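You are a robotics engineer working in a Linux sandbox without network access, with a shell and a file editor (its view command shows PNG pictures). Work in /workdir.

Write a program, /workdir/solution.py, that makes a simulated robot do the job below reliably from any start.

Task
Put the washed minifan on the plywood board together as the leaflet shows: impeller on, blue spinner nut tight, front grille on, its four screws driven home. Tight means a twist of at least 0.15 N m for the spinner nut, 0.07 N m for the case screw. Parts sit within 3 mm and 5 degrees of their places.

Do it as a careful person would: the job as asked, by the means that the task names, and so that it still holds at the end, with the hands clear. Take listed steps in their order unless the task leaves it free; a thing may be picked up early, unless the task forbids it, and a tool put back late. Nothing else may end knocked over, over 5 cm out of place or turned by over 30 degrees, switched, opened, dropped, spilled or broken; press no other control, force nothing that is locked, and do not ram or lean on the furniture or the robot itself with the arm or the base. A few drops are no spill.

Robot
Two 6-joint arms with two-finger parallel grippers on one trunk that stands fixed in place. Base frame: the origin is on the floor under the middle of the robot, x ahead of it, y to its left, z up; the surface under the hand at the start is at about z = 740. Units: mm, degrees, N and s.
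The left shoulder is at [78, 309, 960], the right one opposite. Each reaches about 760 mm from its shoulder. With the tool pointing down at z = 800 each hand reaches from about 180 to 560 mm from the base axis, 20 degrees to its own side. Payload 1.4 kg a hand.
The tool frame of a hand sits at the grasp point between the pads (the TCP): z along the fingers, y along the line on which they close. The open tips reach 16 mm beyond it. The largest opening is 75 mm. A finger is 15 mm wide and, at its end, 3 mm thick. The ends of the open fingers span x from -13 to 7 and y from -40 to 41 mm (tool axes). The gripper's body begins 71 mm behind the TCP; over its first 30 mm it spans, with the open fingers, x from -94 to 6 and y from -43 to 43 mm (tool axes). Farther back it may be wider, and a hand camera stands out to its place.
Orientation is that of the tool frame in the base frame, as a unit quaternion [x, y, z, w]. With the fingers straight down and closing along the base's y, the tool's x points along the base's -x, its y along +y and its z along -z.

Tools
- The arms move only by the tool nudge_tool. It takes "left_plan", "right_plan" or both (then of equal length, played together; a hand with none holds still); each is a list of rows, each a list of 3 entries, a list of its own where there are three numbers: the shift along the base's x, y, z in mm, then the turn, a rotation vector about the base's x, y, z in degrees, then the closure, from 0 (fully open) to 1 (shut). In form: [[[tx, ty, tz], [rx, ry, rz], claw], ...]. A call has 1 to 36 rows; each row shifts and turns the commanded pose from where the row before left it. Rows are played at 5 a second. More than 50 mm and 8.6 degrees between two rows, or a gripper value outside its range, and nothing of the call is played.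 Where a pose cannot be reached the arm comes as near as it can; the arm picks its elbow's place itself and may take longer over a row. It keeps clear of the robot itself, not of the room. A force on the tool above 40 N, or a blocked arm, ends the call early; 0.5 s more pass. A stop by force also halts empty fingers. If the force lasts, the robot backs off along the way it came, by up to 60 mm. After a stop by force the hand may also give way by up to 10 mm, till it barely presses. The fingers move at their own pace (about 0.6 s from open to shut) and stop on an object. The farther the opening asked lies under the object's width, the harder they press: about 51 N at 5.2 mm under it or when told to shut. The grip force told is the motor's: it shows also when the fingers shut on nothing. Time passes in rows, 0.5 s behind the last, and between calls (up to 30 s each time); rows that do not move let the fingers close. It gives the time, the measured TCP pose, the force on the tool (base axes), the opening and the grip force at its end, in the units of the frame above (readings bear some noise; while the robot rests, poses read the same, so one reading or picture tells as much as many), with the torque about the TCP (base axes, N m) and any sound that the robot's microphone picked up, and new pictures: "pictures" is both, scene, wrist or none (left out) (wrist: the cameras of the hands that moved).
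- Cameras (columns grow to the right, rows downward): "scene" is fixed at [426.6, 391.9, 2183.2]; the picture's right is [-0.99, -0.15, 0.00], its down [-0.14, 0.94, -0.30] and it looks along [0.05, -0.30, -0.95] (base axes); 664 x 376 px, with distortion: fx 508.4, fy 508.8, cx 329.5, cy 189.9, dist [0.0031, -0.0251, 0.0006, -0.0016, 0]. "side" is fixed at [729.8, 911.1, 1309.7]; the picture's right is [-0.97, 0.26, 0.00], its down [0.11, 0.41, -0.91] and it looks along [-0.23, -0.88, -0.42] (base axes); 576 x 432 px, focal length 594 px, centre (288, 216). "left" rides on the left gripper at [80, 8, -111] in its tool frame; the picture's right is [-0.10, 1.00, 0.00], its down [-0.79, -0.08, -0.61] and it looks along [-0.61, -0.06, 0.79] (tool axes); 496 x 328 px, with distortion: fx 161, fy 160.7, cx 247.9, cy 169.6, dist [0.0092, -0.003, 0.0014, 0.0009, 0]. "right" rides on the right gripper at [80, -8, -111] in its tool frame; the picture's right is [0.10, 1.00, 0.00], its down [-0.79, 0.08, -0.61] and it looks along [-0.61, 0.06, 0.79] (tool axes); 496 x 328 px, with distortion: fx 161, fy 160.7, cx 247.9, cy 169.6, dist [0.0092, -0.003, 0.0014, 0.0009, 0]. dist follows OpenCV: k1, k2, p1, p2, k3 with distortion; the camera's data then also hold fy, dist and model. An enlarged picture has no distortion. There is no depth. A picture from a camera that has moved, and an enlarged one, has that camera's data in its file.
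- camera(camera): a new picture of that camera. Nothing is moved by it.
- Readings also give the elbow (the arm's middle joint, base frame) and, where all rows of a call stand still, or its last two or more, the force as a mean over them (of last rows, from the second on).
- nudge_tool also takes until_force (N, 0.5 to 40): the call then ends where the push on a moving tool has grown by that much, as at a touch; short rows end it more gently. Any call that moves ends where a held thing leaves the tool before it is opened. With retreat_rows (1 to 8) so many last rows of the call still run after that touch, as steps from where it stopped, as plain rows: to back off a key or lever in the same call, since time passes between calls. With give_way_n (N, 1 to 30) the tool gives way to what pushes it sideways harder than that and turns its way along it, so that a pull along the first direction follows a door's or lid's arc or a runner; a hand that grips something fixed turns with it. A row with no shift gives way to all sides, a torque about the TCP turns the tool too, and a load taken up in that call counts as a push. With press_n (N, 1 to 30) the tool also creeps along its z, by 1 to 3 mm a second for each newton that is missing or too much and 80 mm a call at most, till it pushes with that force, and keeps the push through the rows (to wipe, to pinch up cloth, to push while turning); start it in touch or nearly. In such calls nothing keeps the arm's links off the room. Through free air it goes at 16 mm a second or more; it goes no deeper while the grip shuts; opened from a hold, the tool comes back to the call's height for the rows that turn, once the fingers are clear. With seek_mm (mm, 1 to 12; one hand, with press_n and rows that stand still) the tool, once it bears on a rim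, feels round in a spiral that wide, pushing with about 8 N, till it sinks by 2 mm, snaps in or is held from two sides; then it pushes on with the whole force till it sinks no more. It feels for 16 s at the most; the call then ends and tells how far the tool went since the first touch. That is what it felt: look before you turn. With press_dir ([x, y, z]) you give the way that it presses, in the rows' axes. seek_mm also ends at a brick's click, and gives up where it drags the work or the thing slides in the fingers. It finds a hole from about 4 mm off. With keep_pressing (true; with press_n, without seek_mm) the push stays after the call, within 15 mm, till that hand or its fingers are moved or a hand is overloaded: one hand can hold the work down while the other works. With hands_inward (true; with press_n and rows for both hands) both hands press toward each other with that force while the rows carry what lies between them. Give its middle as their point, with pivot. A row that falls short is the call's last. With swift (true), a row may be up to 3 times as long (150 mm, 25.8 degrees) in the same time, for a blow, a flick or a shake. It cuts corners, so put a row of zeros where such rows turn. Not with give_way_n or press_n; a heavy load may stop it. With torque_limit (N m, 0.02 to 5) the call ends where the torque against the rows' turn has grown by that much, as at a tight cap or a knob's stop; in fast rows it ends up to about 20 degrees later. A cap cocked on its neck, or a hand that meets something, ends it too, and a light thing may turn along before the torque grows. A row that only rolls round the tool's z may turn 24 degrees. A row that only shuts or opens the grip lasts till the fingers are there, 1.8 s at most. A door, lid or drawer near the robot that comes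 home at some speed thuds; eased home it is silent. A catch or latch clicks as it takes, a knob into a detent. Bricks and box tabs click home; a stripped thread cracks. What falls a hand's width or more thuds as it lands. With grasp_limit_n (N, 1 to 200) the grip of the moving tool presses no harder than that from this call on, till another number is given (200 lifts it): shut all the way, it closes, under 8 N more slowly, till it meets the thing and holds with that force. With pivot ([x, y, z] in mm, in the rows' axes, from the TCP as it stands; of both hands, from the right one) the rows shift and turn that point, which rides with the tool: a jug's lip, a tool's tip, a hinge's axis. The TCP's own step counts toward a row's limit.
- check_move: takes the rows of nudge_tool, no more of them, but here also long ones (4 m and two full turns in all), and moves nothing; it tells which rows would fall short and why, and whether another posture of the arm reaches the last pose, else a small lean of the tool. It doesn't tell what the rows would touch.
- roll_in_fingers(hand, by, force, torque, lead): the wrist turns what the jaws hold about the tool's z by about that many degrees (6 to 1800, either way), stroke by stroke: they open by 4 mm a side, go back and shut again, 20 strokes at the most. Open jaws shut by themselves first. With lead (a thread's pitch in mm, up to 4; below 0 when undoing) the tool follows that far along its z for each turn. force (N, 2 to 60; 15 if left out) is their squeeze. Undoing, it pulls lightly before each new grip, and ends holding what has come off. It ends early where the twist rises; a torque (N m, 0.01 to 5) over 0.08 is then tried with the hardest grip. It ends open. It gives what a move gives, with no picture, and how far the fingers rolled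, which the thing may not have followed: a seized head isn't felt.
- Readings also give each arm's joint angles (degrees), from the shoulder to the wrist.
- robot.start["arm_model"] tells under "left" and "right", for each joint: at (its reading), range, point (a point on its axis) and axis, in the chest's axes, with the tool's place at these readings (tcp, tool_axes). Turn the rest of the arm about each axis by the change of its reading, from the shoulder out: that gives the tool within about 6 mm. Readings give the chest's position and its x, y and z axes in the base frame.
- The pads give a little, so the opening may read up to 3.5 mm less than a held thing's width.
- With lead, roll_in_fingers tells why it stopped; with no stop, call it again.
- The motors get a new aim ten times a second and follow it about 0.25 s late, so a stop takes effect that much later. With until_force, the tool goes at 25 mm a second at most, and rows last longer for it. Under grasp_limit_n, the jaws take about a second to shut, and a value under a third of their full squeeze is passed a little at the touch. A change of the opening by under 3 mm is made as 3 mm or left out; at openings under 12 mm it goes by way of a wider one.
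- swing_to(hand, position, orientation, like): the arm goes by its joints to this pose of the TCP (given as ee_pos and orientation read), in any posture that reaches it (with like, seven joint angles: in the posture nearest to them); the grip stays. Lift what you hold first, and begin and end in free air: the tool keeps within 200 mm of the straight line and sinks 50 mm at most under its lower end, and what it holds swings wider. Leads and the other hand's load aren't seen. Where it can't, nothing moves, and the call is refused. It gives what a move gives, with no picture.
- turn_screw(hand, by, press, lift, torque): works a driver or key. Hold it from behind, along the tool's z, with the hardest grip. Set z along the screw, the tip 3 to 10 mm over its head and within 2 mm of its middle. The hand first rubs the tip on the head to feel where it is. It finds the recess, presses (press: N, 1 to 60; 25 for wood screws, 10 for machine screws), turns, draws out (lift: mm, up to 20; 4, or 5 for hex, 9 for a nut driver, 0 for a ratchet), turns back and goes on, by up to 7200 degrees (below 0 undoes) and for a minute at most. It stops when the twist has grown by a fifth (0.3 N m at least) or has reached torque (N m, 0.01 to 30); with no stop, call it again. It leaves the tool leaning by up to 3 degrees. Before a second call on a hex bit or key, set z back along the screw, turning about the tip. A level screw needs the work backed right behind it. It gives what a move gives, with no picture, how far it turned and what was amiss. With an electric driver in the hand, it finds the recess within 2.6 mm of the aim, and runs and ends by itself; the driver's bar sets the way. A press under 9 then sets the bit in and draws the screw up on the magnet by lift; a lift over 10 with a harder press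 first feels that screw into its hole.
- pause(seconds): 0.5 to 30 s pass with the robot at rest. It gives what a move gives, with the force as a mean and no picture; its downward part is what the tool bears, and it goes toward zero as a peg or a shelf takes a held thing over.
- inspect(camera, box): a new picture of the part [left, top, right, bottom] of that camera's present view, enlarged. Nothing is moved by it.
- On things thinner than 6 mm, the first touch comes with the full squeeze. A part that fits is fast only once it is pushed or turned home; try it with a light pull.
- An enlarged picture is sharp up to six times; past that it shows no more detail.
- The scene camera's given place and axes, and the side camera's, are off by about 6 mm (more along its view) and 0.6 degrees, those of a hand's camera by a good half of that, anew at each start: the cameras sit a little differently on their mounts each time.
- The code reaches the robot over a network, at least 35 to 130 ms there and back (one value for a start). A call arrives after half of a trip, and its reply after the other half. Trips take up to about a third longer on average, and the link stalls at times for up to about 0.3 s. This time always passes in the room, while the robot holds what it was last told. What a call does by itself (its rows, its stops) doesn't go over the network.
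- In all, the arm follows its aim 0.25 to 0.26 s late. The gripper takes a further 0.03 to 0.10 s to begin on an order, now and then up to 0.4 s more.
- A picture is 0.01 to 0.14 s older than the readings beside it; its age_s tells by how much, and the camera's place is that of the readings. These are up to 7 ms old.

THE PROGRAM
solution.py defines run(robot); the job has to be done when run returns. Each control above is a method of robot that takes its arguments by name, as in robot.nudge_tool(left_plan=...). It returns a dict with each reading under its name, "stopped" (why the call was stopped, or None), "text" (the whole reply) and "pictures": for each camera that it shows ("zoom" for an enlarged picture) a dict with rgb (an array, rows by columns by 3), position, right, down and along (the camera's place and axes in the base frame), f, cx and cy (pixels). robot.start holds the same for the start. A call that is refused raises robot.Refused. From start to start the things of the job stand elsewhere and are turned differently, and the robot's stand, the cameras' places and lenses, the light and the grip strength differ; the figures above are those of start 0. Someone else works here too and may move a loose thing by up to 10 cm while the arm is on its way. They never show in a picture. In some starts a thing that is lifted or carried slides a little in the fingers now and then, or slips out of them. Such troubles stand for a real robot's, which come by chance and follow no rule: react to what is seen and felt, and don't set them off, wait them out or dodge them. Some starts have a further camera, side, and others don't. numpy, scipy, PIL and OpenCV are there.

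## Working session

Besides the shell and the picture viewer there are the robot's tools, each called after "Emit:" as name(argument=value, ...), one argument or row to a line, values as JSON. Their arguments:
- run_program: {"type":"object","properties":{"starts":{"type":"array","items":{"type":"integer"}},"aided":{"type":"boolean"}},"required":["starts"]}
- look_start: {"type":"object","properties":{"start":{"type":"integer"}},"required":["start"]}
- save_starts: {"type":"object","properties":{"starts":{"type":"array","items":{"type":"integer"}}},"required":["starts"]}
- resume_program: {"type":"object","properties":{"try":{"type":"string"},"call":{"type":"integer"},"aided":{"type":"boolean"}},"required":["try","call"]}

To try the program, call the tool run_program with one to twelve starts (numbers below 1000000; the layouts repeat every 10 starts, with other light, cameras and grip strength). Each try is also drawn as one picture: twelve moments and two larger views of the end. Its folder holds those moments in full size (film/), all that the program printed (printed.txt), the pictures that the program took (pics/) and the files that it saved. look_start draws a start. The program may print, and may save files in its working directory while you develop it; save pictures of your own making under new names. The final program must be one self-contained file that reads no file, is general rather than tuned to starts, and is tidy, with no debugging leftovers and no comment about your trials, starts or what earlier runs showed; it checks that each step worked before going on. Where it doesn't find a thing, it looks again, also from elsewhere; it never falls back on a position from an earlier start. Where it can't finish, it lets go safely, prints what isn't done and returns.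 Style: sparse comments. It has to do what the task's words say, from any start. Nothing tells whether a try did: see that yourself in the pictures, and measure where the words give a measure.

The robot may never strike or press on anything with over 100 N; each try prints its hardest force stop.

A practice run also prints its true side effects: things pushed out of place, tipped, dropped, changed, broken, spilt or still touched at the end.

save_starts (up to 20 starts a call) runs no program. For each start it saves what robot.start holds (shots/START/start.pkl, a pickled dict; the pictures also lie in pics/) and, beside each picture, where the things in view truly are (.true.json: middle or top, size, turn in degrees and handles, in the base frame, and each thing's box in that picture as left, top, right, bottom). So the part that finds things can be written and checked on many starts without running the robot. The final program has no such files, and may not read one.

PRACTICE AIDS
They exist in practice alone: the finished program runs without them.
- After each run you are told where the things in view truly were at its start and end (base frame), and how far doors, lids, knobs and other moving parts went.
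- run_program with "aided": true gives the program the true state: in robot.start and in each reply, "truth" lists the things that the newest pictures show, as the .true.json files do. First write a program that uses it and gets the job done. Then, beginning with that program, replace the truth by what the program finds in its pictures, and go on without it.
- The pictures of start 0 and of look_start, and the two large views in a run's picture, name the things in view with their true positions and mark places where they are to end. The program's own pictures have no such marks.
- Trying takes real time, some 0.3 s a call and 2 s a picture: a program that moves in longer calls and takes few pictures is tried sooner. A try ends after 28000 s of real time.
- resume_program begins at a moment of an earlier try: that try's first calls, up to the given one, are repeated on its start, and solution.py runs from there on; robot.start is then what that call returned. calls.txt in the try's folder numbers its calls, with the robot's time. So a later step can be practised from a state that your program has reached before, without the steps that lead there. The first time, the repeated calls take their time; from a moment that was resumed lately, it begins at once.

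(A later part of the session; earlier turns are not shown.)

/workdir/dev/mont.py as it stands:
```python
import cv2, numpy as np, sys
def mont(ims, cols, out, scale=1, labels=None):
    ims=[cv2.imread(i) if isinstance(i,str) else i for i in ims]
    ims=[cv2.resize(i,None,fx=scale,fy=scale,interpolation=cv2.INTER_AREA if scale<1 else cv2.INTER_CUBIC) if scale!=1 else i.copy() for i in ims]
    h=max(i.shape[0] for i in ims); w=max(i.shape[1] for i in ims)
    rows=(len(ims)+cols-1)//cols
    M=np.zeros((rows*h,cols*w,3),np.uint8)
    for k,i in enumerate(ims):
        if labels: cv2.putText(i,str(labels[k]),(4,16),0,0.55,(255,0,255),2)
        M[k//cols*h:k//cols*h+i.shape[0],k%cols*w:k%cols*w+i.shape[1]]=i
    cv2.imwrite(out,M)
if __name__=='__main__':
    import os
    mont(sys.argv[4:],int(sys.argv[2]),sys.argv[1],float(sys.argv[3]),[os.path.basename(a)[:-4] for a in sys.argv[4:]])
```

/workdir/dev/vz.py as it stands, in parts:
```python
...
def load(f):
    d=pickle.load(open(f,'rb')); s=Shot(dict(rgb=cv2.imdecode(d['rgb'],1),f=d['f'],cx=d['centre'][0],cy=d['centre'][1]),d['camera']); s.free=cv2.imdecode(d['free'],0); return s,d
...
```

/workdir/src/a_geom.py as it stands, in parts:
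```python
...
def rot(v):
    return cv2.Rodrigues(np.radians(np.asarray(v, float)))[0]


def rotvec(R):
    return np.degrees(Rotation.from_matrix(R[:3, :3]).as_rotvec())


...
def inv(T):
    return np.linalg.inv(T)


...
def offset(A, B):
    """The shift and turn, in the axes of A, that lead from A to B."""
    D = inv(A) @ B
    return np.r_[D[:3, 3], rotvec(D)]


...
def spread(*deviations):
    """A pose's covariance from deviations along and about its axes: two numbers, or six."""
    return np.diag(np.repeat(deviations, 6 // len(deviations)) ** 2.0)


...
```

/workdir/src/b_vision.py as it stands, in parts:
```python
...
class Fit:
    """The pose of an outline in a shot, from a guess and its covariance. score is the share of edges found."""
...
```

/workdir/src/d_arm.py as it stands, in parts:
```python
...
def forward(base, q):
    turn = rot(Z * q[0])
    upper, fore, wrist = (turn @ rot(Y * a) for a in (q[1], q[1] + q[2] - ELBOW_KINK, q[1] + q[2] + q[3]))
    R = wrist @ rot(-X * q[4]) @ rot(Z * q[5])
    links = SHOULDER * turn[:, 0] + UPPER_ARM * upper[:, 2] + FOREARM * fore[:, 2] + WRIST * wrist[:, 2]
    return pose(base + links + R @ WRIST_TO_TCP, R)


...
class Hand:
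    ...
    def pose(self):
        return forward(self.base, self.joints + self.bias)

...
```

```bash
cd /workdir && cat src/e_board.py src/f_loose.py dev/hooks.py dev/e10.py dev/rs.sh dev/mk.sh
```

```text
# ---------------------------------------------------------------- the board

DRIVER_LEAN, DRIVER_REACH, DRIVER_SWING = 58, 118.0, 50
PEG = HOLDERS[0]


def look_from(hand, point, distance, lean=0, aside=0, gap=None):
    view = hand.viewpoint(point, distance, lean, aside)
    if view is not None:
        hand.travel(view, gap=gap)
    return view is not None


def sight(hand, model=cage, tries=6, radius=140):
    """Looks at the fan on the board from where the hand is. Returns its pose as seen, or None."""
    fit = Fit(hand.shot(at(hand.board, -25 * Z), radius), model, hand.board, hand.doubt_of(hand.board), tries)
    if fit.score < 0.6:
        return None
    hand.learn(fit.pose, fit.information)
    return fit.pose


def inspect_fan(hand, model=cage, views=((270, 0, 0),)):
    """Sights the fan from the given distances, leans and sides, and from others where that fails."""
    wanted, seen = len(views), None
    for view in (*views, (270, 30, 25), (270, 30, -25), (300, 10, 0)):
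        found = sight(hand, model, 24, 160) if look_from(hand, hand.board[:3, 3], *view) else None
        seen, wanted = (seen, wanted) if found is None else (found, wanted - 1)
        if not wanted:
            break
    if seen is None:
        raise Failed("the fan is not to be seen")
    return seen


def search_cage(hand, shot):
    level = shift(z=hand.board[2, 3])
    middle = level @ pose(hand.base * (X + Y) + 550 * unit(hand.pose[:3, 2] * (X + Y)))
    ground, best = Ground(shot, middle, -30, 450, 450), None
    for point, share in ground.peaks(ground.yellow(), 90, 4):
        for yaw in (0, 30, 60) if share > 0.2 and (best is None or best.score < 0.72) else ():
            hand.expect_board(middle @ pose(point * (X + Y), rot(Z * yaw)), 25, 10)
            fit = Fit(shot, cage, hand.board, hand.doubt_of(hand.board), 15)
            if fit.count > 150 and (best is None or fit.score > best.score):
                best = fit
    return best if best and best.score > 0.6 else None


def find_board(hand):
    """Finds the cage, and by the grille beside it which way the board lies."""
    ahead = hand.toward((600, 0, 0))
    for aside, out in ((0, 430), (30, 400), (-30, 400), (0, 300), (60, 350)):
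        yaw = ahead + aside
        place = (hand.base + out * rot(Z * yaw)[:, 0]) * (X + Y) + (hand.board[2, 3] + 230) * Z
        hand.travel(pose(place, leaning(yaw, 35)), 200, gap=OPEN)
        shot = hand.shot()
        fit = search_cage(hand, shot)
        if fit is None:
            continue
        ground = Ground(shot, fit.pose, -70, 360, 360)
        ways = [a for a in (0, 90, 180, 270) if abs(wrap(heading(fit.pose[:3, 1]) + a)) < 85]
        shares = [ground.yellow()[np.linalg.norm((ground.points - rot(Z * a) @ (-255 * X))[..., :2], axis=2) < 90].mean()
                  for a in ways]
        if max(shares) > 0.25:
            seen = fit.pose @ spin(ways[np.argmax(shares)])
            hand.expect_board(pose(seen[:3, 3] * (X + Y) + hand.board[2, 3] * Z, rot(Z * heading(seen[:3, 0]))), 60, 10)
            hand.learn(seen, np.linalg.inv(spread(3, 1)))
            return
    raise Failed("the board with the cage was not found")


def calibrate(hand):
    for point in ((40, -130, -87), (200, -20, -87), (-150, -100, -87)):
        place = at(hand.board, point)
        R = leaning(hand.toward(place), 15)
        hand.travel(hand.raised(pose(place - R @ (hand.mount[:3, 3] + 400 * rot(-Y * 32)[:, 2]), R), 120), gap=OPEN)
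        if hand.find_camera():
            return inspect_fan(hand, views=((270, 30, -30), (270, 30, 30), (380, 45, 0)))
    raise Failed(f"the {hand.side} camera does not show the fingers clearly")


def gripping(point, yaw, lean, ahead):
    """The pose with the fingers' lowest corners level with the point and this far behind it."""
    R = leaning(yaw, lean)
    return pose(point - ahead * rot(Z * yaw)[:, 0] - R @ FINGER_CORNER, R)


def driving_pose(hand, head, swing):
    return pose(head + DRIVER_REACH * Z, leaning(hand.toward(head) + swing, DRIVER_LEAN))


def drawn(way):
    """How the board moves, in its own axes, when its peg is drawn this way."""
    turn = np.degrees(np.cross(PEG, way)[2] / (235 ** 2 + PEG[:2] @ PEG[:2]))
    return pose(PEG + way) @ spin(turn) @ pose(-PEG)


def working_way(left, right):
    """The least slide of the board that brings the screws into the right arm's reach and the fan into the left's."""
    def room(way):
        heads = at(right.board @ drawn(way), HOLES + 25 * Z)
        poses = [driving_pose(right, head, swing) for head in heads for swing in (-DRIVER_SWING, DRIVER_SWING)]
        knobs = at(left.board @ drawn(way), [[-250, 0, -20], [0, 0, 60]])
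        return min(*map(right.room, poses), *(left.room(pose(p, leaning(left.toward(p), 42))) for p in knobs))

    ways = sorted((np.array([x, -y, 0.0]) for x in range(0, 181, 10) for y in range(0, 101, 10)), key=norm)
    return next((way for way in ways if room(way) > 3), None)


def slide_board(hand, way):
    """Draws the board by one of its pegs. The way is in the board's axes."""
    middle = at(hand.board, HOLDERS.mean(0))
    for aside in (0, 30, -30):
        if look_from(hand, middle, 230, 10, aside, gap=38):
            fit = Fit(hand.shot(middle, 70), holders, hand.board, hand.doubt_of(hand.board), 12)
            if fit.score > 0.6:
                break
    else:
        raise Failed("the board's pegs are not to be seen")
    start, run = at(fit.pose, PEG - 12 * Z), hand.board[:3, :3] @ way * (X + Y)
    for lean in (15, 0, 25, 35, 45, -15):
        grip = gripping(start, hand.toward(start + run / 2), lean, 3)
        if hand.can(shift(z=40) @ grip, grip, pose(run + 15 * unit(run)) @ grip, pose(run + 50 * Z) @ grip):
            break
    else:
        raise Failed("the board cannot be drawn into reach")
    hand.travel(shift(z=40) @ grip, 0)
    hand.settle(shift(z=40) @ grip, within=1)
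    hand.move(grip, pace=(8, 4), rest=1)
    hand.move(gap=0, rest=4, grasp_limit_n=200)
    before = hand.pose
    if 13 < hand.gap < 21 and not hand.move(pose(run) @ before, pace=(6, 3), rest=1):
        hand.move(pose(2 * (before[:3, 3] + run) - hand.pose[:3, 3], grip[:3, :3]), pace=(4, 3), rest=1)
    hand.relax()
    moved = (hand.pose[:3, 3] - before[:3, 3]) @ hand.board[:3, :3] * (X + Y)
    hand.move(gap=38, rest=3)
    hand.move(shift(z=50) @ hand.pose, pace=(12, 4))
    return drawn(moved)


# ---------------------------------------------------------------- loose things

class Part:
    """A loose thing, with its outline, its look from above and where the fingers take it."""

    def __init__(self, name, model, patch, side, radius, middle, grip, width, turns=(0,), rest=np.eye(4)):
        self.name, self.model, self.patch, self.side = name, model, patch, side
        self.radius, self.middle, self.grip, self.width = radius, middle, grip, width
        self.turns, self.rest = turns, rest


IMPELLER = Part("impeller", impeller, (Ground.white, 8500, 10), 1, 35, 22, 18, 32)
NUT = Part("spinner nut", nut, (Ground.blue, 800, 2), -1, 25, 10, 4, 27.5)
GRILLE = Part("grille", grille, (Ground.yellow, 36000, 14), -1, 140, 15, 21, 42, (0, 30, 60), shift(z=4.7))


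def look(hand, part, guess, doubt, tries=3):
    """The part's pose as the hand sees it near the guess, or None."""
    radius = part.radius + 2.5 * np.sqrt(doubt[0, 0])
    fit = Fit(hand.shot(at(guess, part.middle * Z), radius), part.model, guess, doubt, tries)
    return fit.pose if fit.score > 0.55 and fit.count > 40 else None


def search(hand, part):
    """Looks over the board for the part, then at it from close by."""
    mask, area, bridge = part.patch
    for x, y in ((200, -20), (100, -130), (280, 60), (0, 100), (-150, -100), (-250, 60)):
        if not look_from(hand, at(hand.board, (part.side * x, y, -RIM_HEIGHT)), 380, 5, gap=OPEN):
            continue
        ground = Ground(hand.shot(), hand.board, part.middle - RIM_HEIGHT, 500, 300)
        ground.seen &= np.linalg.norm(ground.points[..., :2], axis=2) > 125
        for point, _ in list(ground.blobs(mask(ground), area, bridge))[:3]:
            if not look_from(hand, at(hand.board, point), 170 + part.radius, 5):
                continue
            shot = hand.shot(at(hand.board, point), part.radius + 35)
            guesses = [hand.board @ shift(point[0], point[1], -RIM_HEIGHT) @ spin(a) @ part.rest for a in part.turns]
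            doubt = spread(12, 12, 6, 0.6, 0.6, 10 if len(guesses) > 1 else 0.1)
            fit = max((Fit(shot, part.model, guess, doubt, 6) for guess in guesses), key=lambda fit: fit.score)
            if fit.score > 0.55 and fit.count > 40:
                return fit.pose
    raise Failed(f"the {part.name} was not found")


def least_lean(hand, points, swings=(0,)):
    """The most upright lean at which the hand reaches all the points, also when swung round them."""
    reaches = lambda lean: all(hand.room(gripping(p, hand.toward(p) + a, lean, 3)) > 4 for p in points for a in swings)
    return next((lean for lean in range(10, 48, 2) if reaches(lean)), 48)


def approach(hand, point, lean, ahead, yaws):
    """A grip at the point that the arm can take from above."""
    for yaw in yaws:
        grip = gripping(point, yaw, lean, ahead)
        if hand.clear(grip) and hand.can(shift(z=35) @ grip, grip):
            return yaw
    return None


def pick(hand, part, target, swings=(0,)):
    """Takes the part up so that it can be brought upright to the target. Returns its pose in the hand."""
    for _ in range(4):
        seen = search(hand, part)
        point = at(seen, part.grip * Z)
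        lean = least_lean(hand, [point + 35 * Z])
        lean = max(lean, least_lean(hand, [at(target, (part.grip + z) * Z) for z in (0, 45)], swings))
        yaw = approach(hand, point, lean, 3, hand.toward(point) + np.array([0, 15, -15, 30, -30, 45, -45, 60, -60]))
        if yaw is None:
            raise Failed(f"the {part.name} lies out of reach")
        hand.travel(gripping(point + 35 * Z, yaw, lean, 3), gap=min(part.width + 24, OPEN))
        seen = look(hand, part, seen, spread(5, 5, 4, 0.5, 0.5, 1))
        if seen is None:
            continue
        grip = gripping(at(seen, part.grip * Z), yaw, lean, 3)
        hand.move(shift(z=20) @ grip, grip, pace=(7, 4), rest=1)
        hand.settle(grip, within=0.8)
        hand.move(gap=0, rest=5, grasp_limit_n=35)
        held = inv(hand.pose) @ seen
        held[1, 3] = 0
        if abs(hand.gap + 1.5 - part.width) < 3.5 and not hand.move(shift(z=25) @ grip, pace=(5, 4)):
            return held
        hand.move(gap=min(part.width + 24, OPEN), rest=3)
    raise Failed(f"the {part.name} could not be picked up")


def in_hand(hand, part, held):
    """Looks how the part sits in the fingers. Returns None if it is not there."""
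    if abs(hand.gap + 1.5 - part.width) > 3.5:
        return None
    seen = look(hand, part, hand.pose @ held, spread(1.5, 1.5, 1.5, 1, 1, 1))
    return None if seen is None else inv(hand.pose) @ seen


def upright(hand, held, place, yaw):
    """The hand's pose, heading for yaw, that stands the held thing upright with its origin at the place."""
    T = pose(place, hand.board[:3, :3]) @ inv(held)
    return pose(place, rot(Z * (yaw - heading(np.cross(T[:3, 1], Z))))) @ pose(-place) @ T


# ======== development only
import pickle, time, sys
np.set_printoptions(precision=2, suppress=True, linewidth=190)
_log = None; _n = [0]; _t0 = time.time()
def log(*a):
    global _log
    _log = _log or open('log.txt', 'w')
    print(*a, file=_log, flush=True)
class Spy:
    def __init__(s, r): s.r = r; s.n = 0; s.last = r.start
    def __getattr__(s, k):
        f = getattr(s.r, k)
        if not callable(f) or k == 'Refused': return f
        def g(**kw):
            o = f(**kw); s.n += 1; s.last = o; return o
        return g
def truth(o):
    th = {}
    for t in o.get('truth', []): th.setdefault(t['name'], []).append(t)
    return th
_move = Hand.move
def _lmove(s, *a, **k):
    r = _move(s, *a, **k); o = s.reply; b = inv(s.board) @ s.pose
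    log('#%d %s t%.1f %s at' % (s.robot.n, sys._getframe(1).f_code.co_name, o['time'], s.side[0]), b[:3, 3], 'err', s.reading[:3, 3] - s.aim[:3, 3], rotvec(s.reading @ inv(s.aim)),
        'F', s.force, 'M', o[s.side + '_moment'], 'gap', s.gap, o[s.side + '_grasp_force'], r or '', note(o))
    return r
Hand.move = _lmove
_fit = Fit.__init__
def _lfit(s, shot, model, guess, doubt, tries=4):
    t = time.time(); _fit(s, shot, model, guess, doubt, tries); _n[0] += 1
    name = 'f%03d_%s' % (_n[0], model.__name__.strip('<>'))
    log('   ', name, 'score %.2f n %d' % (s.score, s.count), 'off', offset(guess, s.pose), '%.1fs' % (time.time() - t))
    pickle.dump(dict(rgb=cv2.imencode('.png', shot.rgb.astype(np.uint8))[1], free=cv2.imencode('.png', shot.free)[1], f=shot.f, centre=shot.centre, camera=shot.camera, guess=guess, doubt=doubt, tries=tries,
                     pose=s.pose, score=s.score, information=s.information, meta=getattr(shot, 'meta', None), model=model.__name__, pixel=Edges(shot, model, s.pose).pixel), open(name + '.pkl', 'wb'))
Fit.__init__ = _lfit
def keep(shot, name):
    pickle.dump(dict(rgb=cv2.imencode('.png', shot.rgb.astype(np.uint8))[1], free=cv2.imencode('.png', shot.free)[1], f=shot.f, centre=shot.centre, camera=shot.camera, meta=getattr(shot, 'meta', None)), open(name + '.pkl', 'wb'))
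STIFF = []
_take = Hand.take
def _ltake(s, o):
    _take(s, o)
    if hasattr(s, 'aim'):
        T = s.reading; J = slopes(lambda x: np.r_[forward(s.base, s.joints + x)[:3, 3] / 1000 * 57.296, rotvec(forward(s.base, s.joints + x) @ inv(T))], 6)
        STIFF.append(np.r_[inverse(s.base, s.aim) - s.joints, -J.T @ np.r_[s.force, o[s.side + '_moment']], s.joints]); np.save('stiff.npy', STIFF)
Hand.take = _ltake
def true_board(o):
    t = truth(o).get('fan board'); return t and (t[0]['centre'], t[0]['yaw'])
def note(o):
    return ' | '.join(l for l in o['text'].split('\n') if not l.startswith(('left_', 'right_', 'time:', 'chest', 'truth', 'left joints', 'right joints')) and l.strip())[:330]
import base64, zlib
def checkpoint(robot, name, hands, **more):
    st = {h.side: {k: v for k, v in h.__dict__.items() if k not in ('robot', 'reply', 'wide', 'claw_')} for h in hands}
    for h in hands: st[h.side]['wide'] = (h.wide.f, h.wide.centre, h.wide.free.shape)
    pickle.dump(dict(call=robot.n, hands=st, more=more), open('ck_%s.pkl' % name, 'wb')); log('CHECKPOINT', name, robot.n)
def restore(robot):
    d = pickle.loads(base64.b64decode(STATE)); hs = []; robot.n = d['call']
    for side in ('left', 'right'):
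        h = Hand.__new__(Hand); h.__dict__.update(d['hands'][side]); h.robot = robot; f, c, sh = h.wide
        h.wide = Shot(dict(rgb=np.zeros(sh + (3,)), f=f, cx=c[0], cy=c[1]), np.eye(4)); h.reply = robot.start; hs.append(h)
    return hs[0], hs[1], d['more']
def tell(robot, *names):
    for t in robot.last.get('truth', []):
        if t['name'] in names: log('      TRUE', t['name'], t['centre'], t['yaw'], t['tilt'], t['foot_top_z'])
def snap(hand, name, point, radius):
    s = hand.shot(point, radius); keep(s, name); return s
_shot = Hand.shot
def _lshot(s, *a, **k):
    r = _shot(s, *a, **k); o = s.robot.last; z = o['pictures']['zoom']
    r.meta = dict(side=s.side, base=s.base, joints=s.joints, bias=s.bias, mount=s.mount, board=s.board, gap=s.gap, aim=s.aim, q7=s.reply[s.side + '_joint angles'], nominal=Shot(z).camera, hand=s.pose)
    return r
Hand.shot = _lshot
def prepare(robot):
    R,L=Hand(robot,'right'),Hand(robot,'left')
    L.park(); find_board(R); calibrate(R); log('board',R.board[:3,3],heading(R.board[:3,0]),R.bias,true_board(robot.last))
    L.expect_board(R.board*[[1],[1],[0],[1]]+np.outer([0,0,1,0],[0,0,1,841]),25,4)
    way=working_way(L,R); log('way',way)
    D=slide_board(R,way if way is not None else np.array([180,-100,0.]))
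    R.expect_board(R.board@D,12,4); L.expect_board(L.board@D,25,4); inspect_fan(R); log('again',working_way(L,R),true_board(robot.last))
    R.park(); calibrate(L); log('board',L.board[:3,3],heading(L.board[:3,0]),L.bias); L.park()
    checkpoint(robot,'ready',(L,R))
    return L,R
def run(robot):
    robot=Spy(robot); L,R=prepare(robot); h=R
    held=pick(h,IMPELLER,h.board@shift(z=-41)); log('held',held[:3,3]); tell(robot,'fan impeller')
    held=in_hand(h,IMPELLER,held); log('held',held[:3,3],rotvec(held)); 
    yaw=h.toward(h.board[:3,3])
    h.travel(upright(h,held,at(h.board,25*Z),yaw),90)
    held=in_hand(h,IMPELLER,held); log('held',held[:3,3],rotvec(held))
    seen=sight(h); log('seen',seen is not None)
    seen=h.board if seen is None else seen
    h.settle(upright(h,held,at(seen,4*Z),yaw),held[:3,3]); snap(h,'over',at(seen,0*Z),40)
    checkpoint(robot,'imp_over',(L,R),held=held,seen=seen)
    for z in range(0,-46,-4):
        h.move(upright(h,held,at(seen,z*Z),yaw),pace=(2,2)); p=at(inv(seen)@h.pose,held[:3,3]); log('   z',z,p)
        if p[2]-z>6: break
    snap(h,'down',at(h.pose,0*Z),40)
    h.relax(); h.move(gap=56,rest=3); h.move(shift(z=50)@h.pose,pace=(10,4)); snap(h,'after',at(seen,-10*Z),60); tell(robot,'fan impeller')
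    R.park(); checkpoint(robot,'imp',(L,R))
#!/bin/bash
# rs.sh runs/NNN_startK/ck_x.pkl dev/eN.py
cd /workdir; (cat src/*.py dev/hooks.py; python3 -c "
import base64,pickle,sys
b=open('$1','rb').read(); print('STATE =',repr(base64.b64encode(b).decode())); print('call',pickle.loads(b)['call'],file=sys.stderr)"; cat $2) > solution.py; python3 -m py_compile solution.py
#!/bin/bash
cd /workdir; cat src/*.py dev/hooks.py "$@" > solution.py; python3 -m py_compile solution.py
```

View /workdir/start0/pics/000_side.png

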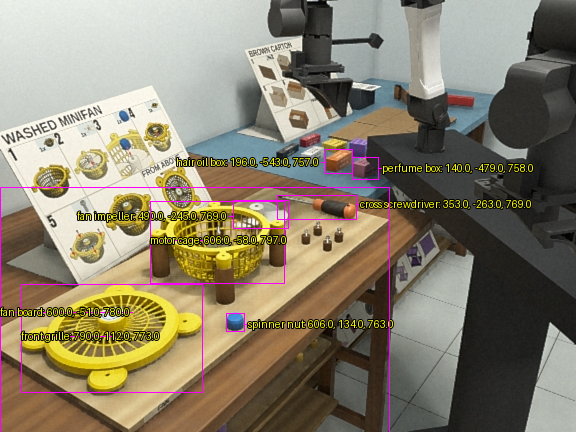

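```bash
cd /workdir && ls runs/014_start0 runs/014_start4 | head -120; cat dev/t12.py; cat dev/lg.py; cat dev/pv.py
```

```text
runs/014_start0:
after.pkl
calls.txt
ck_imp.pkl
ck_imp_over.pkl
ck_ready.pkl
down.pkl
f001_cage.pkl
f002_cage.pkl
f003_cage.pkl
f004_cage.pkl
f005_cage.pkl
f006_cage.pkl
f007_open_fingers.pkl
f008_cage.pkl
f009_cage.pkl
f010_cage.pkl
f011_holders.pkl
f012_cage.pkl
f013_open_fingers.pkl
f014_cage.pkl
f015_cage.pkl
f016_cage.pkl
f017_impeller.pkl
f018_impeller.pkl
f019_impeller.pkl
f020_impeller.pkl
f021_cage.pkl
film
film.png
log.txt
over.pkl
pics
printed.txt
solution.py
stiff.npy

runs/014_start4:
calls.txt
f001_cage.pkl
f002_cage.pkl
f003_cage.pkl
f004_open_fingers.pkl
f005_cage.pkl
f006_cage.pkl
f007_cage.pkl
f008_holders.pkl
f009_cage.pkl
f010_open_fingers.pkl
f011_cage.pkl
f012_cage.pkl
f013_cage.pkl
f014_cage.pkl
f015_cage.pkl
f016_cage.pkl
film
film.png
log.txt
pics
printed.txt
solution.py
stiff.npy
exec(open('/workdir/dev/vz.py').read())
for st,B in ((4,pose((620,22,841),rot(Z*-135))),(2,pose((539,78,841),rot(Z*-76)))):
    D=[pickle.load(open(f,'rb')) for f in sorted(glob.glob(f'/workdir/runs/016_start{st}/f*_cage.pkl'))][:-22]; D=[d for d in D if d['score']>.7 and norm(d['meta']['mount']-D[-1]['meta']['mount'])<1e-6]
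    rows=[]
    for d in D:
        m=d['meta']; H=B@inv(d['pose'])@m['hand']; Rd=forward(m['base'],m['joints'])
        rows.append(np.r_[m['joints'],inverse(m['base'],H)-m['joints'],H[:3,3]-Rd[:3,3],offset(Rd,H)[3:]])
    rows=np.array(rows); print(st,m['base']); print(rows[np.argsort(rows[:,2])].round(1))
import sys,re
f=sys.argv[1]; f=f if f.endswith('.txt') else f'/workdir/runs/{f}/log.txt'
a=int(sys.argv[2]) if len(sys.argv)>2 else 0; b=int(sys.argv[3]) if len(sys.argv)>3 else 10**9
skip=sys.argv[4].split(',') if len(sys.argv)>4 else []
n=a if a==0 else -1
for l in open(f):
    m=re.match(r'#(\d+) (\S+)',l)
    if m: n=int(m[1])
    if a<=n<=b and not (m and (m[2] in skip or '#' in skip) and 'stopped' not in l and 'reach' not in l and 'sound' not in l):
        l=re.sub(r'\[ +','[',re.sub(r' +',' ',l.rstrip())); l=re.sub(r'(\d\.\d)\d+',r'\1',l) if m else l
        print(l[:260])
exec(open('/workdir/dev/vz.py').read())
cols,s=int(sys.argv[1]),float(sys.argv[2]); mont([picture(f,s,dots=not os.environ.get('RAW')) for f in sys.argv[3:]],cols,'/workdir/v/a.png')
```

```bash
cd /workdir && cat dev/t11.py; python3 dev/t12.py; grep -A12 "left_ee_pos\|arm_model" runs/016_start4/printed.txt | head -5
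```

```text
exec(open('/workdir/dev/vz.py').read())
from scipy.optimize import least_squares
def fwd(base,q,L):
    turn = rot(Z * q[0])
    upper, fore, wrist = (turn @ rot(Y * a) for a in (q[1], q[1] + q[2] - ELBOW_KINK, q[1] + q[2] + q[3]))
    R = wrist @ rot(-X * q[4]) @ rot(Z * q[5])
    return pose(base + (SHOULDER+L[0]) * turn[:, 0] + (UPPER_ARM+L[1]) * upper[:, 2] + (FOREARM+L[2]) * fore[:, 2] + (WRIST+L[3]) * wrist[:, 2] + R @ WRIST_TO_TCP, R)
def fit(D,use,show=False):
    base=D[0]['meta']['base']; B0=D[-1]['pose']; mount=D[-1]['meta']['mount']
    rel=[inv(d['camera'])@d['pose'] for d in D]
    blocks=dict(bias=[5]*6,board=[200,200,30,.1,.1,90],mount=[10,10,10,2,2,2],L=[20]*4,blend=[1],pitchx=[1],gain=[.1]*6,quad=[.1]*6,world=[5,5,5],about=[5,5,5])
    sig=np.concatenate([np.array(v,float)*(1 if k in use or k in('bias','board') else 0) for k,v in blocks.items()]); idx=np.flatnonzero(sig)
    B0=pose(B0[:3,3]*(X+Y)+841*Z,rot(Z*heading(B0[:3,0])))
    def un(z):
        x=np.zeros(len(sig)); x[idx]=z*sig[idx]; return dict(zip(blocks,np.split(x,np.cumsum([len(v) for v in blocks.values()]))))
    def raw(z):
        p=un(z); out=[]
        for d,r in zip(D,rel):
            q=d['meta']['joints']; dq=q-[30,40,70,30,0,0]
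            T=fwd(base,q+p['bias']+p['gain']*dq+p['quad']*dq**2/50,p['L']); T[:3,3]+=p['blend'][0]*(forward(base,q)-T)[:3,3]
            T[:3,:3]=rot(rot(Z*q[0])@p['about'])@rot(p['world'])@T[:3,:3]
            out.append(offset(stepped(B0,p['board']),T@stepped(mount,p['mount'])@r))
        return np.array(out)
    r=least_squares(lambda z:np.r_[(raw(z)/[.7,.7,.7,.15,.15,.15]).ravel(),z],np.zeros(len(idx))); p=un(r.x)
    print(use,'rms',raw(r.x).std(0),'cost %.0f'%r.cost,'board',stepped(B0,p['board'])[:3,3]); print('    ',{k:p[k] for k in ['bias',*use]})
    if show: print(np.c_[raw(r.x),[d['meta']['joints'] for d in D]])
for st in (4,2):
    D=[pickle.load(open(f,'rb')) for f in sorted(glob.glob(f'/workdir/runs/016_start{st}/f*_cage.pkl'))][:-22]; D=[d for d in D if d['score']>.7 and norm(d['meta']['mount']-D[-1]['meta']['mount'])<1e-6]
    print('start',st,len(D))
    for use in ([],['L'],['blend'],['world'],['about'],['gain','quad'],['L','mount']): fit(D,use)
4 [  59.8 -300.2  960. ]
[[ 38.9  60.1  24.7  68.5 -24.6  30.2   0.5  -4.    8.3  -9.3  -0.2   3.3   9.3  15.9   4.8  -2.5  -4.    4.9]
 [ 50.2  67.2  26.8  63.1 -55.1  53.2   0.8  -2.    4.2  -5.9  -0.4   4.6   2.8  16.6   2.9  -2.2  -1.6   7.2]
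 [ 30.1  57.1  27.   66.9  -0.7  -1.6   0.5  -4.6   9.   -9.9  -0.2   3.1  10.3  13.4   7.1  -0.   -5.5   2.7]
 [ 10.9  63.   28.7  66.6  49.2 -57.6  -0.2  -5.1  10.3 -10.9  -0.1   3.1  10.4   1.1   4.5   3.3  -2.   -1.2]
 [ 21.   54.   35.1  63.   23.4 -33.4   0.2  -5.2   9.7 -10.3  -0.3   3.2   8.5   6.3   8.1   2.9  -4.4   0.7]
 [ 29.9  58.2  35.9  51.7  -0.9  -1.9   0.5  -4.9   9.4 -10.1  -0.2   3.1   6.1  11.8   9.8  -0.1  -5.6   2.8]
 [ 22.3  52.6  39.6  58.7  19.5 -27.7   0.3  -5.3   9.7 -10.2  -0.2   3.2   6.2   7.2   8.5   2.4  -4.8   1. ]
 [ 30.3  54.   41.8  49.6  -0.6  -1.9   0.7  -5.    9.2  -9.8  -0.4   3.2   3.1  12.2  10.8  -0.   -5.6   2.7]
 [ 30.3  53.7  42.7  49.2  -0.7  -1.9   0.7  -4.8   8.8  -9.6  -0.3   3.2   2.9  12.3  10.1  -0.1  -5.5   2.7]
 [ 62.2  38.1  52.4  76.2 -47.5  61.6   3.4  -2.6   3.3  -3.3  -1.1   7.  -18.3  21.1   7.1  -3.6  -2.    6.7]
 [ 41.3  47.6  53.5  47.6 -28.9  30.5   1.6  -5.    8.1  -8.1  -0.8   4.   -6.1  15.4  11.9  -2.8  -4.2   5.3]
 [ 30.5  34.3  55.   61.9  -0.5  -1.6   1.6  -5.9   8.6  -8.5  -0.9   3.7  -4.7  13.3  11.5   0.   -5.8   2.5]
 [ -2.9  33.6  60.5  72.1  47.  -66.   -0.6  -6.6   9.   -7.9   0.2   1.9  -4.9  -3.2   9.6   3.8  -1.8  -1.8]
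 [ 30.3  12.1  95.3  33.4  -1.2  -1.    1.7  -5.6   5.5  -6.   -1.1   3.8  -9.5   9.1  18.3  -0.1  -6.1   2.7]
 [ 30.8  -7.7 115.2  28.5  -1.4  -1.6   2.6  -5.7   3.6  -4.   -1.8   4.2 -11.4   9.8  20.1  -0.1  -6.1   2.6]]
2 [  60.  -300.1  960. ]
[[ 40.7  57.3  29.8  62.3  -3.3   1.9  -1.   -1.7   3.4  -1.6   2.6  -2.1   0.3  -4.8  -1.2  -2.1   0.2  -1.3]
 [ 40.7  57.1  30.   62.2  -3.4   2.   -1.   -1.5   2.8  -1.2   2.7  -2.2   0.6  -4.9  -0.5  -2.2   0.2  -1.3]
 [ 58.3  56.4  37.3  63.7 -48.3  61.4  -0.8  -2.6   5.6  -3.6   2.5  -2.7  -0.3  -5.   -6.   -1.    1.9  -1.7]
 [ 48.4  49.7  39.9  62.1 -24.   35.2  -0.7  -1.7   3.5  -1.9   2.5  -2.3  -1.8  -3.3  -3.   -1.7   1.3  -1.7]
 [ 47.7  49.6  40.   61.7 -21.9  32.9  -0.9  -1.6   3.1  -1.6   2.6  -2.3  -0.5  -4.5  -1.9  -1.8   1.2  -1.5]
 [ 40.5  47.5  41.4  61.2  -3.1   2.6  -0.8  -1.3   2.3  -1.    2.7  -2.2  -1.8  -2.8  -0.2  -2.3   0.1  -1.6]
 [ 23.1  50.   45.1  62.7  37.9 -56.5  -1.    0.6  -1.6   1.9   2.6  -2.6   0.4  -2.9   4.1  -1.4  -1.8  -1.3]
 [ 40.6  47.9  51.   45.9  -3.5   2.4  -0.8  -1.    1.7  -0.6   2.7  -2.2  -1.6  -3.2  -0.4  -2.3   0.2  -1.6]
 [ 32.1  43.1  51.4  55.9  17.4 -30.2  -1.1  -0.4   0.4   0.4   2.7  -2.2   0.3  -4.3   1.8  -1.9  -1.1  -1.2]
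 [ 31.7  42.4  52.8  55.3  18.7 -31.9  -0.9  -0.2   0.2   0.6   2.6  -2.1  -0.8  -2.8   1.3  -2.   -0.9  -1.2]
 [ 40.7  31.8  54.4  63.6  -3.3   2.5  -0.7  -1.    1.4  -0.4   2.7  -2.2  -2.6  -2.1   0.7  -2.3   0.   -1.6]
 [ 76.1  29.3  66.   69.3 -50.8  71.3  -0.1  -1.6   3.4  -1.8   2.   -2.   -5.1  -5.1  -7.6  -0.6   1.9  -1.9]
 [  2.7  22.6  76.2  65.4  45.6 -68.4  -1.5   0.8  -1.9   2.2   2.8  -3.    2.4  -4.2   7.4  -0.5  -2.4  -1.2]
 [ 41.    0.5 107.9  26.4  -3.2   2.3  -1.2  -0.9   0.7   0.3   3.   -2.4  -2.5  -3.9   0.5  -2.2   0.2  -1.6]
 [ 42.4 -20.8 126.   24.7  -5.3   3.4  -1.4  -1.2   0.7   0.4   3.3  -2.6  -2.9  -3.8  -0.   -2.2   0.1  -1.6]]
```

```bash
cd /workdir && cat dev/vz.py; cat > dev/t14.py <<'EOF'
exec(open('/workdir/dev/vz.py').read())
st=4;B=pose((620,22,841),rot(Z*-135))
fs=sorted(glob.glob(f'/workdir/runs/016_start{st}/f*_cage.pkl'))[:-22]
D=[pickle.load(open(f,'rb')) for f in fs]
for f,d in zip(fs,D):
    if d['score']<.7: continue
    s=load(f)[0] if isinstance(load(f),tuple) else load(f)
    F=Fit(s,cage,d['pose'],spread(10,3),1)
    C=np.linalg.inv(F.information)
    print(f[-13:],'%.2f %.2f'%(d['score'],F.score),offset(d['pose'],F.pose),np.sqrt(C.diagonal()),d['meta']['joints'][2].round(),d['f'].__round__(),(inv(d['pose'])@d['camera'])[:3,3])
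EOF
python3 dev/t14.py
```

```text
import sys,json,pickle,glob,os,time
sys.path.insert(0,'/workdir/dev')
from mont import mont
for f in sorted(glob.glob('/workdir/src/*.py')): exec(compile(open(f).read(),f,'exec'))
np.set_printoptions(precision=2,suppress=True,linewidth=170)
def overlay(shot,items,s=1.5,gamma=1):
    im=np.ascontiguousarray((255*(shot.rgb[...,::-1]/255)**gamma).astype(np.uint8)); im[shot.free==0]//=2
    im=cv2.resize(im,None,fx=s,fy=s,interpolation=cv2.INTER_CUBIC)
    for (model,T),col in zip(items,[(255,0,255),(255,255,0),(0,0,255)]):
        for u,v in (Edges(shot,model,T).pixel+.5)*s-.5: cv2.circle(im,(int(u*16),int(v*16)),14,col,-1,cv2.LINE_AA,4)
    return im
def marks(shot,model,T,s=3,gamma=1,crop=None,tone=None):
    im=np.ascontiguousarray((255*(shot.rgb[...,::-1]/255)**gamma).astype(np.uint8))
    if tone: im=cv2.cvtColor(cv2.normalize(shot.tone(tone),None,0,255,cv2.NORM_MINMAX).astype(np.uint8),cv2.COLOR_GRAY2BGR)
    im[shot.free==0]//=2
    im=cv2.resize(im,None,fx=s,fy=s,interpolation=cv2.INTER_CUBIC); e=Edges(shot,model,T)
    if len(e.points)<1: return im
    a,f,g=e.nearest(shot,2)
    for (u,v),k,w in zip((e.pixel+.5)*s-.5,f,a): cv2.circle(im,(int(u*16),int(v*16)),20,(0,0,255) if not k else (0,200,0) if abs(w)<.8 else (255,0,255),-1,cv2.LINE_AA,4)
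    if crop is not None:
        lo=np.maximum((e.pixel.min(0)-crop)*s,0).astype(int); hi=((e.pixel.max(0)+crop)*s).astype(int); im=im[lo[1]:hi[1],lo[0]:hi[0]]
    return np.ascontiguousarray(im)
def diagnose(items,model,reach=2.5):
    """items: (shot,T). per call site in the model: share found, median offset px and mm"""
    import inspect, collections
    acc=collections.defaultdict(list)
    for shot,T in items:
        o=Outline(at(inv(T),shot.camera[:3,3])); sites=[]; add=o.add
        def spy(*a,**k):
            f=sys._getframe(1)
            while 'b_vision' in f.f_code.co_filename: f=f.f_back
            sites.append((f.f_code.co_filename,f.f_lineno)); add(*a,**k)
        o.add=spy; model(o)
        for site,part in zip(sites,o.parts):
            if len(part[0])==0: continue
            e=Edges(shot,lambda q:q.parts.append(part),T)
            if len(e.points)==0: continue
            a,f,g=e.nearest(shot,reach); d=shot.local(at(T,e.points))[:,2]/shot.f
            acc[site]+=list(zip(a,f,g,a*d))
    import linecache
    for site,v in sorted(acc.items()):
        v=np.array(v); k=v[:,1]>0
        if k.any(): print('%4d found %.2f px %5.2f mm %5.2f mad %.2f con %.2f |'%(len(v),k.mean(),np.median(v[k,0]),np.median(v[k,3]),np.median(abs(v[k,0]-np.median(v[k,0]))),np.median(v[k,2])),linecache.getline(*site).strip()[:80])
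def load(f):
    d=pickle.load(open(f,'rb')); s=Shot(dict(rgb=cv2.imdecode(d['rgb'],1),f=d['f'],cx=d['centre'][0],cy=d['centre'][1]),d['camera']); s.free=cv2.imdecode(d['free'],0); return s,d
def picture(f,s=1,gamma=.8,dots=True):
    shot,d=load(f); im=np.ascontiguousarray((255*(shot.rgb[...,::-1]/255)**gamma).astype(np.uint8))
    im=cv2.resize(im,None,fx=s,fy=s,interpolation=cv2.INTER_CUBIC if s>=1 else cv2.INTER_AREA)
    if dots:
        for u,v in (d.get('pixel',np.zeros((0,2)))+.5)*s-.5: cv2.circle(im,(int(u*16),int(v*16)),12,(255,0,255),-1,cv2.LINE_AA,4)
    cv2.putText(im,f.split('start')[-1][:-4]+' %.2f'%d.get('score',0),(4,14),0,.45,(255,255,0),1,cv2.LINE_AA)
    return im
f003_cage.pkl 0.81 0.81 [-0.08  0.01  0.07  0.    0.02  0.  ] [0.69 0.29 0.65 0.25 0.21 0.24] 70.0 158 [-336.93   96.12  279.71]
f005_cage.pkl 0.81 0.81 [ 0.    0.01 -0.    0.01 -0.   -0.  ] [0.17 0.2  0.17 0.08 0.08 0.07] 53.0 230 [ 164.72 -177.77  124.21]
f007_cage.pkl 0.85 0.85 [-0.26  0.06 -0.17  0.03  0.01 -0.03] [0.3  0.13 0.2  0.09 0.08 0.11] 95.0 326 [324.22 -95.36 186.28]
f008_cage.pkl 0.80 0.81 [ 0.11 -0.03  0.12  0.05  0.03  0.01] [0.16 0.09 0.15 0.1  0.08 0.11] 40.0 234 [212.49  39.79 146.19]
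f009_cage.pkl 0.85 0.85 [ 0.07 -0.03  0.1   0.    0.02  0.01] [0.14 0.09 0.17 0.11 0.08 0.09] 27.0 234 [192.86 -52.28 168.08]
f010_cage.pkl 0.78 0.78 [ 0.24 -0.39  0.11 -0.05 -0.01 -0.1 ] [0.17 0.28 0.11 0.06 0.07 0.12] 27.0 225 [  97.38 -232.57   61.77]
f011_cage.pkl 0.79 0.80 [ 0.17  0.07  0.1   0.05  0.04 -0.01] [0.24 0.22 0.15 0.08 0.07 0.1 ] 29.0 224 [204.87 146.97  90.8 ]
f012_cage.pkl 0.83 0.83 [-0.34  0.18 -0.35  0.05  0.04 -0.12] [0.22 0.11 0.23 0.11 0.09 0.1 ] 55.0 307 [267.65 -82.15 224.79]
f013_cage.pkl 0.86 0.86 [-0.38  0.17 -0.24  0.03 -0.   -0.07] [0.38 0.16 0.21 0.08 0.07 0.11] 115.0 386 [ 396.77 -116.32  190.59]
f014_cage.pkl 0.84 0.85 [-0.47  0.71 -0.45  0.02  0.01 -0.03] [0.25 0.36 0.22 0.07 0.07 0.08] 52.0 386 [ 238.06 -345.52  186.35]
f015_cage.pkl 0.85 0.85 [-0.26 -0.09 -0.13 -0.03  0.02  0.02] [0.38 0.19 0.21 0.08 0.07 0.1 ] 60.0 384 [377.78 162.45 185.4 ]
f016_cage.pkl 0.85 0.85 [ 0.12 -0.07  0.09 -0.01 -0.02  0.03] [0.13 0.08 0.13 0.1  0.08 0.09] 36.0 188 [167.95 -43.93 120.58]
f017_cage.pkl 0.84 0.84 [ 0.14 -0.15  0.17 -0.04  0.    0.02] [0.15 0.15 0.17 0.08 0.08 0.07] 25.0 234 [ 150.57 -154.08  145.08]
f018_cage.pkl 0.83 0.84 [ 0.02 -0.03  0.02 -0.    0.02  0.04] [0.18 0.1  0.17 0.1  0.08 0.1 ] 35.0 230 [212.74  56.82 153.04]
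f019_cage.pkl 0.84 0.84 [ 0.01  0.    0.    0.01 -0.   -0.01] [0.11 0.07 0.11 0.08 0.06 0.07] 42.0 270 [176.81 -51.23 129.8 ]
f020_cage.pkl 0.84 0.84 [ 0.01  0.    0.01  0.02  0.   -0.02] [0.11 0.06 0.1  0.08 0.06 0.07] 43.0 274 [178.14 -51.55 128.03]
```

```bash
cd /workdir && cat > dev/t15.py <<'EOF'
exec(open('/workdir/dev/vz.py').read())
st=4;B=pose((620,22,841),rot(Z*-135))
fs=sorted(glob.glob(f'/workdir/runs/016_start{st}/f*_cage.pkl'))[:-22]
for f in fs:
    d=pickle.load(open(f,'rb'))
    if d['score']<.7: continue
    m=d['meta']; Rd=forward(m['base'],m['joints']); C=B@inv(d['pose'])@d['camera']; N=m['nominal']
    print(f[-13:-9],np.round(m['q7'],1),'nom-in-hand',(inv(Rd)@N)[:3,3],'cam err',rot(-Z*m['joints'][0])@(C[:3,3]-N[:3,3]),rot(-Z*m['joints'][0])@rotvec(C@inv(N)))
print(m['mount'], offset(inv(Rd)@N,m['mount']))
EOF
python3 dev/t15.py; tail -20 runs/016_start4/printed.txt; grep -n "board" runs/016_start4/log.txt | head; cat dev/e11.py
```

```text
f003 [28.9 15.1  0.  70.7 59.4 90.   0.4] nom-in-hand [  79.73   -6.51 -112.7 ] cam err [696.56  16.93   3.01] [  9.23   2.45 177.61]
f005 [ 41.2  47.5   0.   53.6  47.5 118.9  30.6] nom-in-hand [  79.31   -6.32 -112.76] cam err [ 6.84 15.19 -0.79] [ 1.37 -6.96 -1.82]
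f007 [30.3 12.1  0.  95.4 33.4 91.1 -1. ] nom-in-hand [  79.29   -6.51 -112.64] cam err [-3.62 15.18  1.68] [ 1.78 -6.11 -2.01]
f008 [ 22.2  52.3   0.   40.2  58.4  70.5 -27.6] nom-in-hand [  79.67   -6.4  -112.66] cam err [ 5.3   8.76 -4.31] [ 1.37 -4.66 -2.44]
f009 [30.1 57.1  0.  27.  67.  90.7 -1.7] nom-in-hand [  79.14   -6.42 -113.01] cam err [13.12  9.15 -8.32] [ 1.59 -5.57 -2.43]
f010 [ 50.2  67.    0.   27.2  62.9 145.2  53.2] nom-in-hand [  79.47   -6.19 -112.53] cam err [19.73  6.31 -3.03] [ 0.89 -7.47 -1.82]
f011 [ 10.9  62.8   0.   29.1  66.4  40.8 -57.6] nom-in-hand [  79.71   -6.34 -112.58] cam err [ 7.93  3.88 -0.9 ] [ 0.72 -3.41 -2.13]
f012 [30.5 34.3  0.  55.  61.9 90.5 -1.6] nom-in-hand [  79.67   -6.47 -112.48] cam err [ 0.06 16.36 -3.91] [ 1.35 -5.87 -2.25]
f013 [ 30.7  -7.8   0.  115.2  28.5  91.3  -1.6] nom-in-hand [  79.39   -6.55 -112.8 ] cam err [-3.23 16.69  3.39] [ 1.93 -6.18 -1.75]
f014 [ 62.2  37.9   0.   52.8  75.9 137.5  61.5] nom-in-hand [  79.32   -6.69 -112.56] cam err [12.08 23.6  -0.35] [ 0.41 -7.73 -1.68]
f015 [ -3.   33.6   0.   60.5  72.2  43.  -66.2] nom-in-hand [  79.34   -6.49 -112.56] cam err [-8.    0.59  4.3 ] [ 0.58 -4.14 -1.96]
f016 [29.9 57.9  0.  36.4 51.5 90.9 -1.9] nom-in-hand [  79.45   -6.53 -112.89] cam err [10.2   9.94 -5.72] [ 1.78 -5.6  -2.18]
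f017 [ 38.9  59.5   0.   25.9  67.9 114.6  30.1] nom-in-hand [  79.63   -6.68 -112.34] cam err [17.72  7.   -7.02] [ 1.39 -6.39 -2.34]
f018 [ 21.   53.6   0.   35.7  62.7  66.8 -33.3] nom-in-hand [  79.48   -5.93 -112.93] cam err [ 6.83  7.33 -4.06] [ 1.34 -4.52 -2.47]
f019 [30.3 53.7  0.  42.2 49.4 90.6 -1.9] nom-in-hand [  79.48   -6.44 -112.87] cam err [ 7.96 11.56 -4.8 ] [ 1.71 -5.61 -2.15]
f020 [30.2 53.6  0.  42.8 49.3 90.6 -1.9] nom-in-hand [  79.32   -6.25 -112.75] cam err [ 7.71 11.46 -5.17] [ 1.69 -5.57 -2.15]
[[   0.1    -0.79   -0.61   78.36]
 [   1.      0.08    0.06   -7.27]
 [   0.     -0.61    0.79 -108.83]
 [   0.      0.      0.      1.  ]] [-1.11 -1.72  3.62 -0.01 -0.14  0.02]
20:board [644.48  32.13 814.17] -134.33898460381903 [  0.37   0.86   4.57 -11.56   0.06   2.4 ] ([620.0, 22.0, 780.0], -135.0)
24:board [650.7   21.22 803.09] -135.4040244034893 [ -0.85   1.01   7.22 -14.36   0.16   2.3 ]
28:board [636.38  34.31 815.41] -133.67830753888524 [  0.41  -0.06   6.19 -12.19   0.66   2.2 ]
31:board [615.33  68.65 816.04] -130.45384111238673 [  3.94   0.06   6.14 -12.26   0.24   2.43]
35:board [613.78  70.6  823.48] -130.15554529163913 [  4.28  -0.42   5.19 -10.92   0.45   2.36]
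39:board [610.8   80.31 815.4 ] -129.291824750015 [  5.16   0.2    5.68 -12.23   0.62   2.36]
42:board [619.62  67.3  812.3 ] -130.7556098122519 [  4.02   0.46   5.44 -11.89   0.28   2.43]
46:board [618.81  67.94 812.78] -130.6297258226678 [  4.18   0.35   5.39 -11.59   0.33   2.43]
50:board [624.59  56.99 812.36] -131.68364065035885 [  2.98   0.36   5.61 -11.8    0.34   2.4 ]
54:board [628.06  50.46 808.19] -132.3503354843983 [  2.14   0.53   6.54 -12.71   0.41   2.39]
def run(robot):
    robot=Spy(robot); R,L=Hand(robot,'right'),Hand(robot,'left')
    L.park(); find_board(R); calibrate(R); log('board',R.board[:3,3],heading(R.board[:3,0]),R.bias,true_board(robot.last))
    for v in [(270,0,0),(270,45,-50),(270,45,50),(350,30,0),(450,50,0),(450,50,-40),(450,50,40),(220,30,0),(270,30,-30),(270,30,30)]:
        inspect_fan(R,views=(v,)); log('board',R.board[:3,3],heading(R.board[:3,0]),R.bias)
    R.learn=lambda *a:None
    look_from(R,R.board[:3,3],230,30); T=R.pose; rng=np.random.default_rng(0)
    for k in range(24):
        R.move(pose(rng.normal(0,.7,3))@T); sight(R,radius=115)
```

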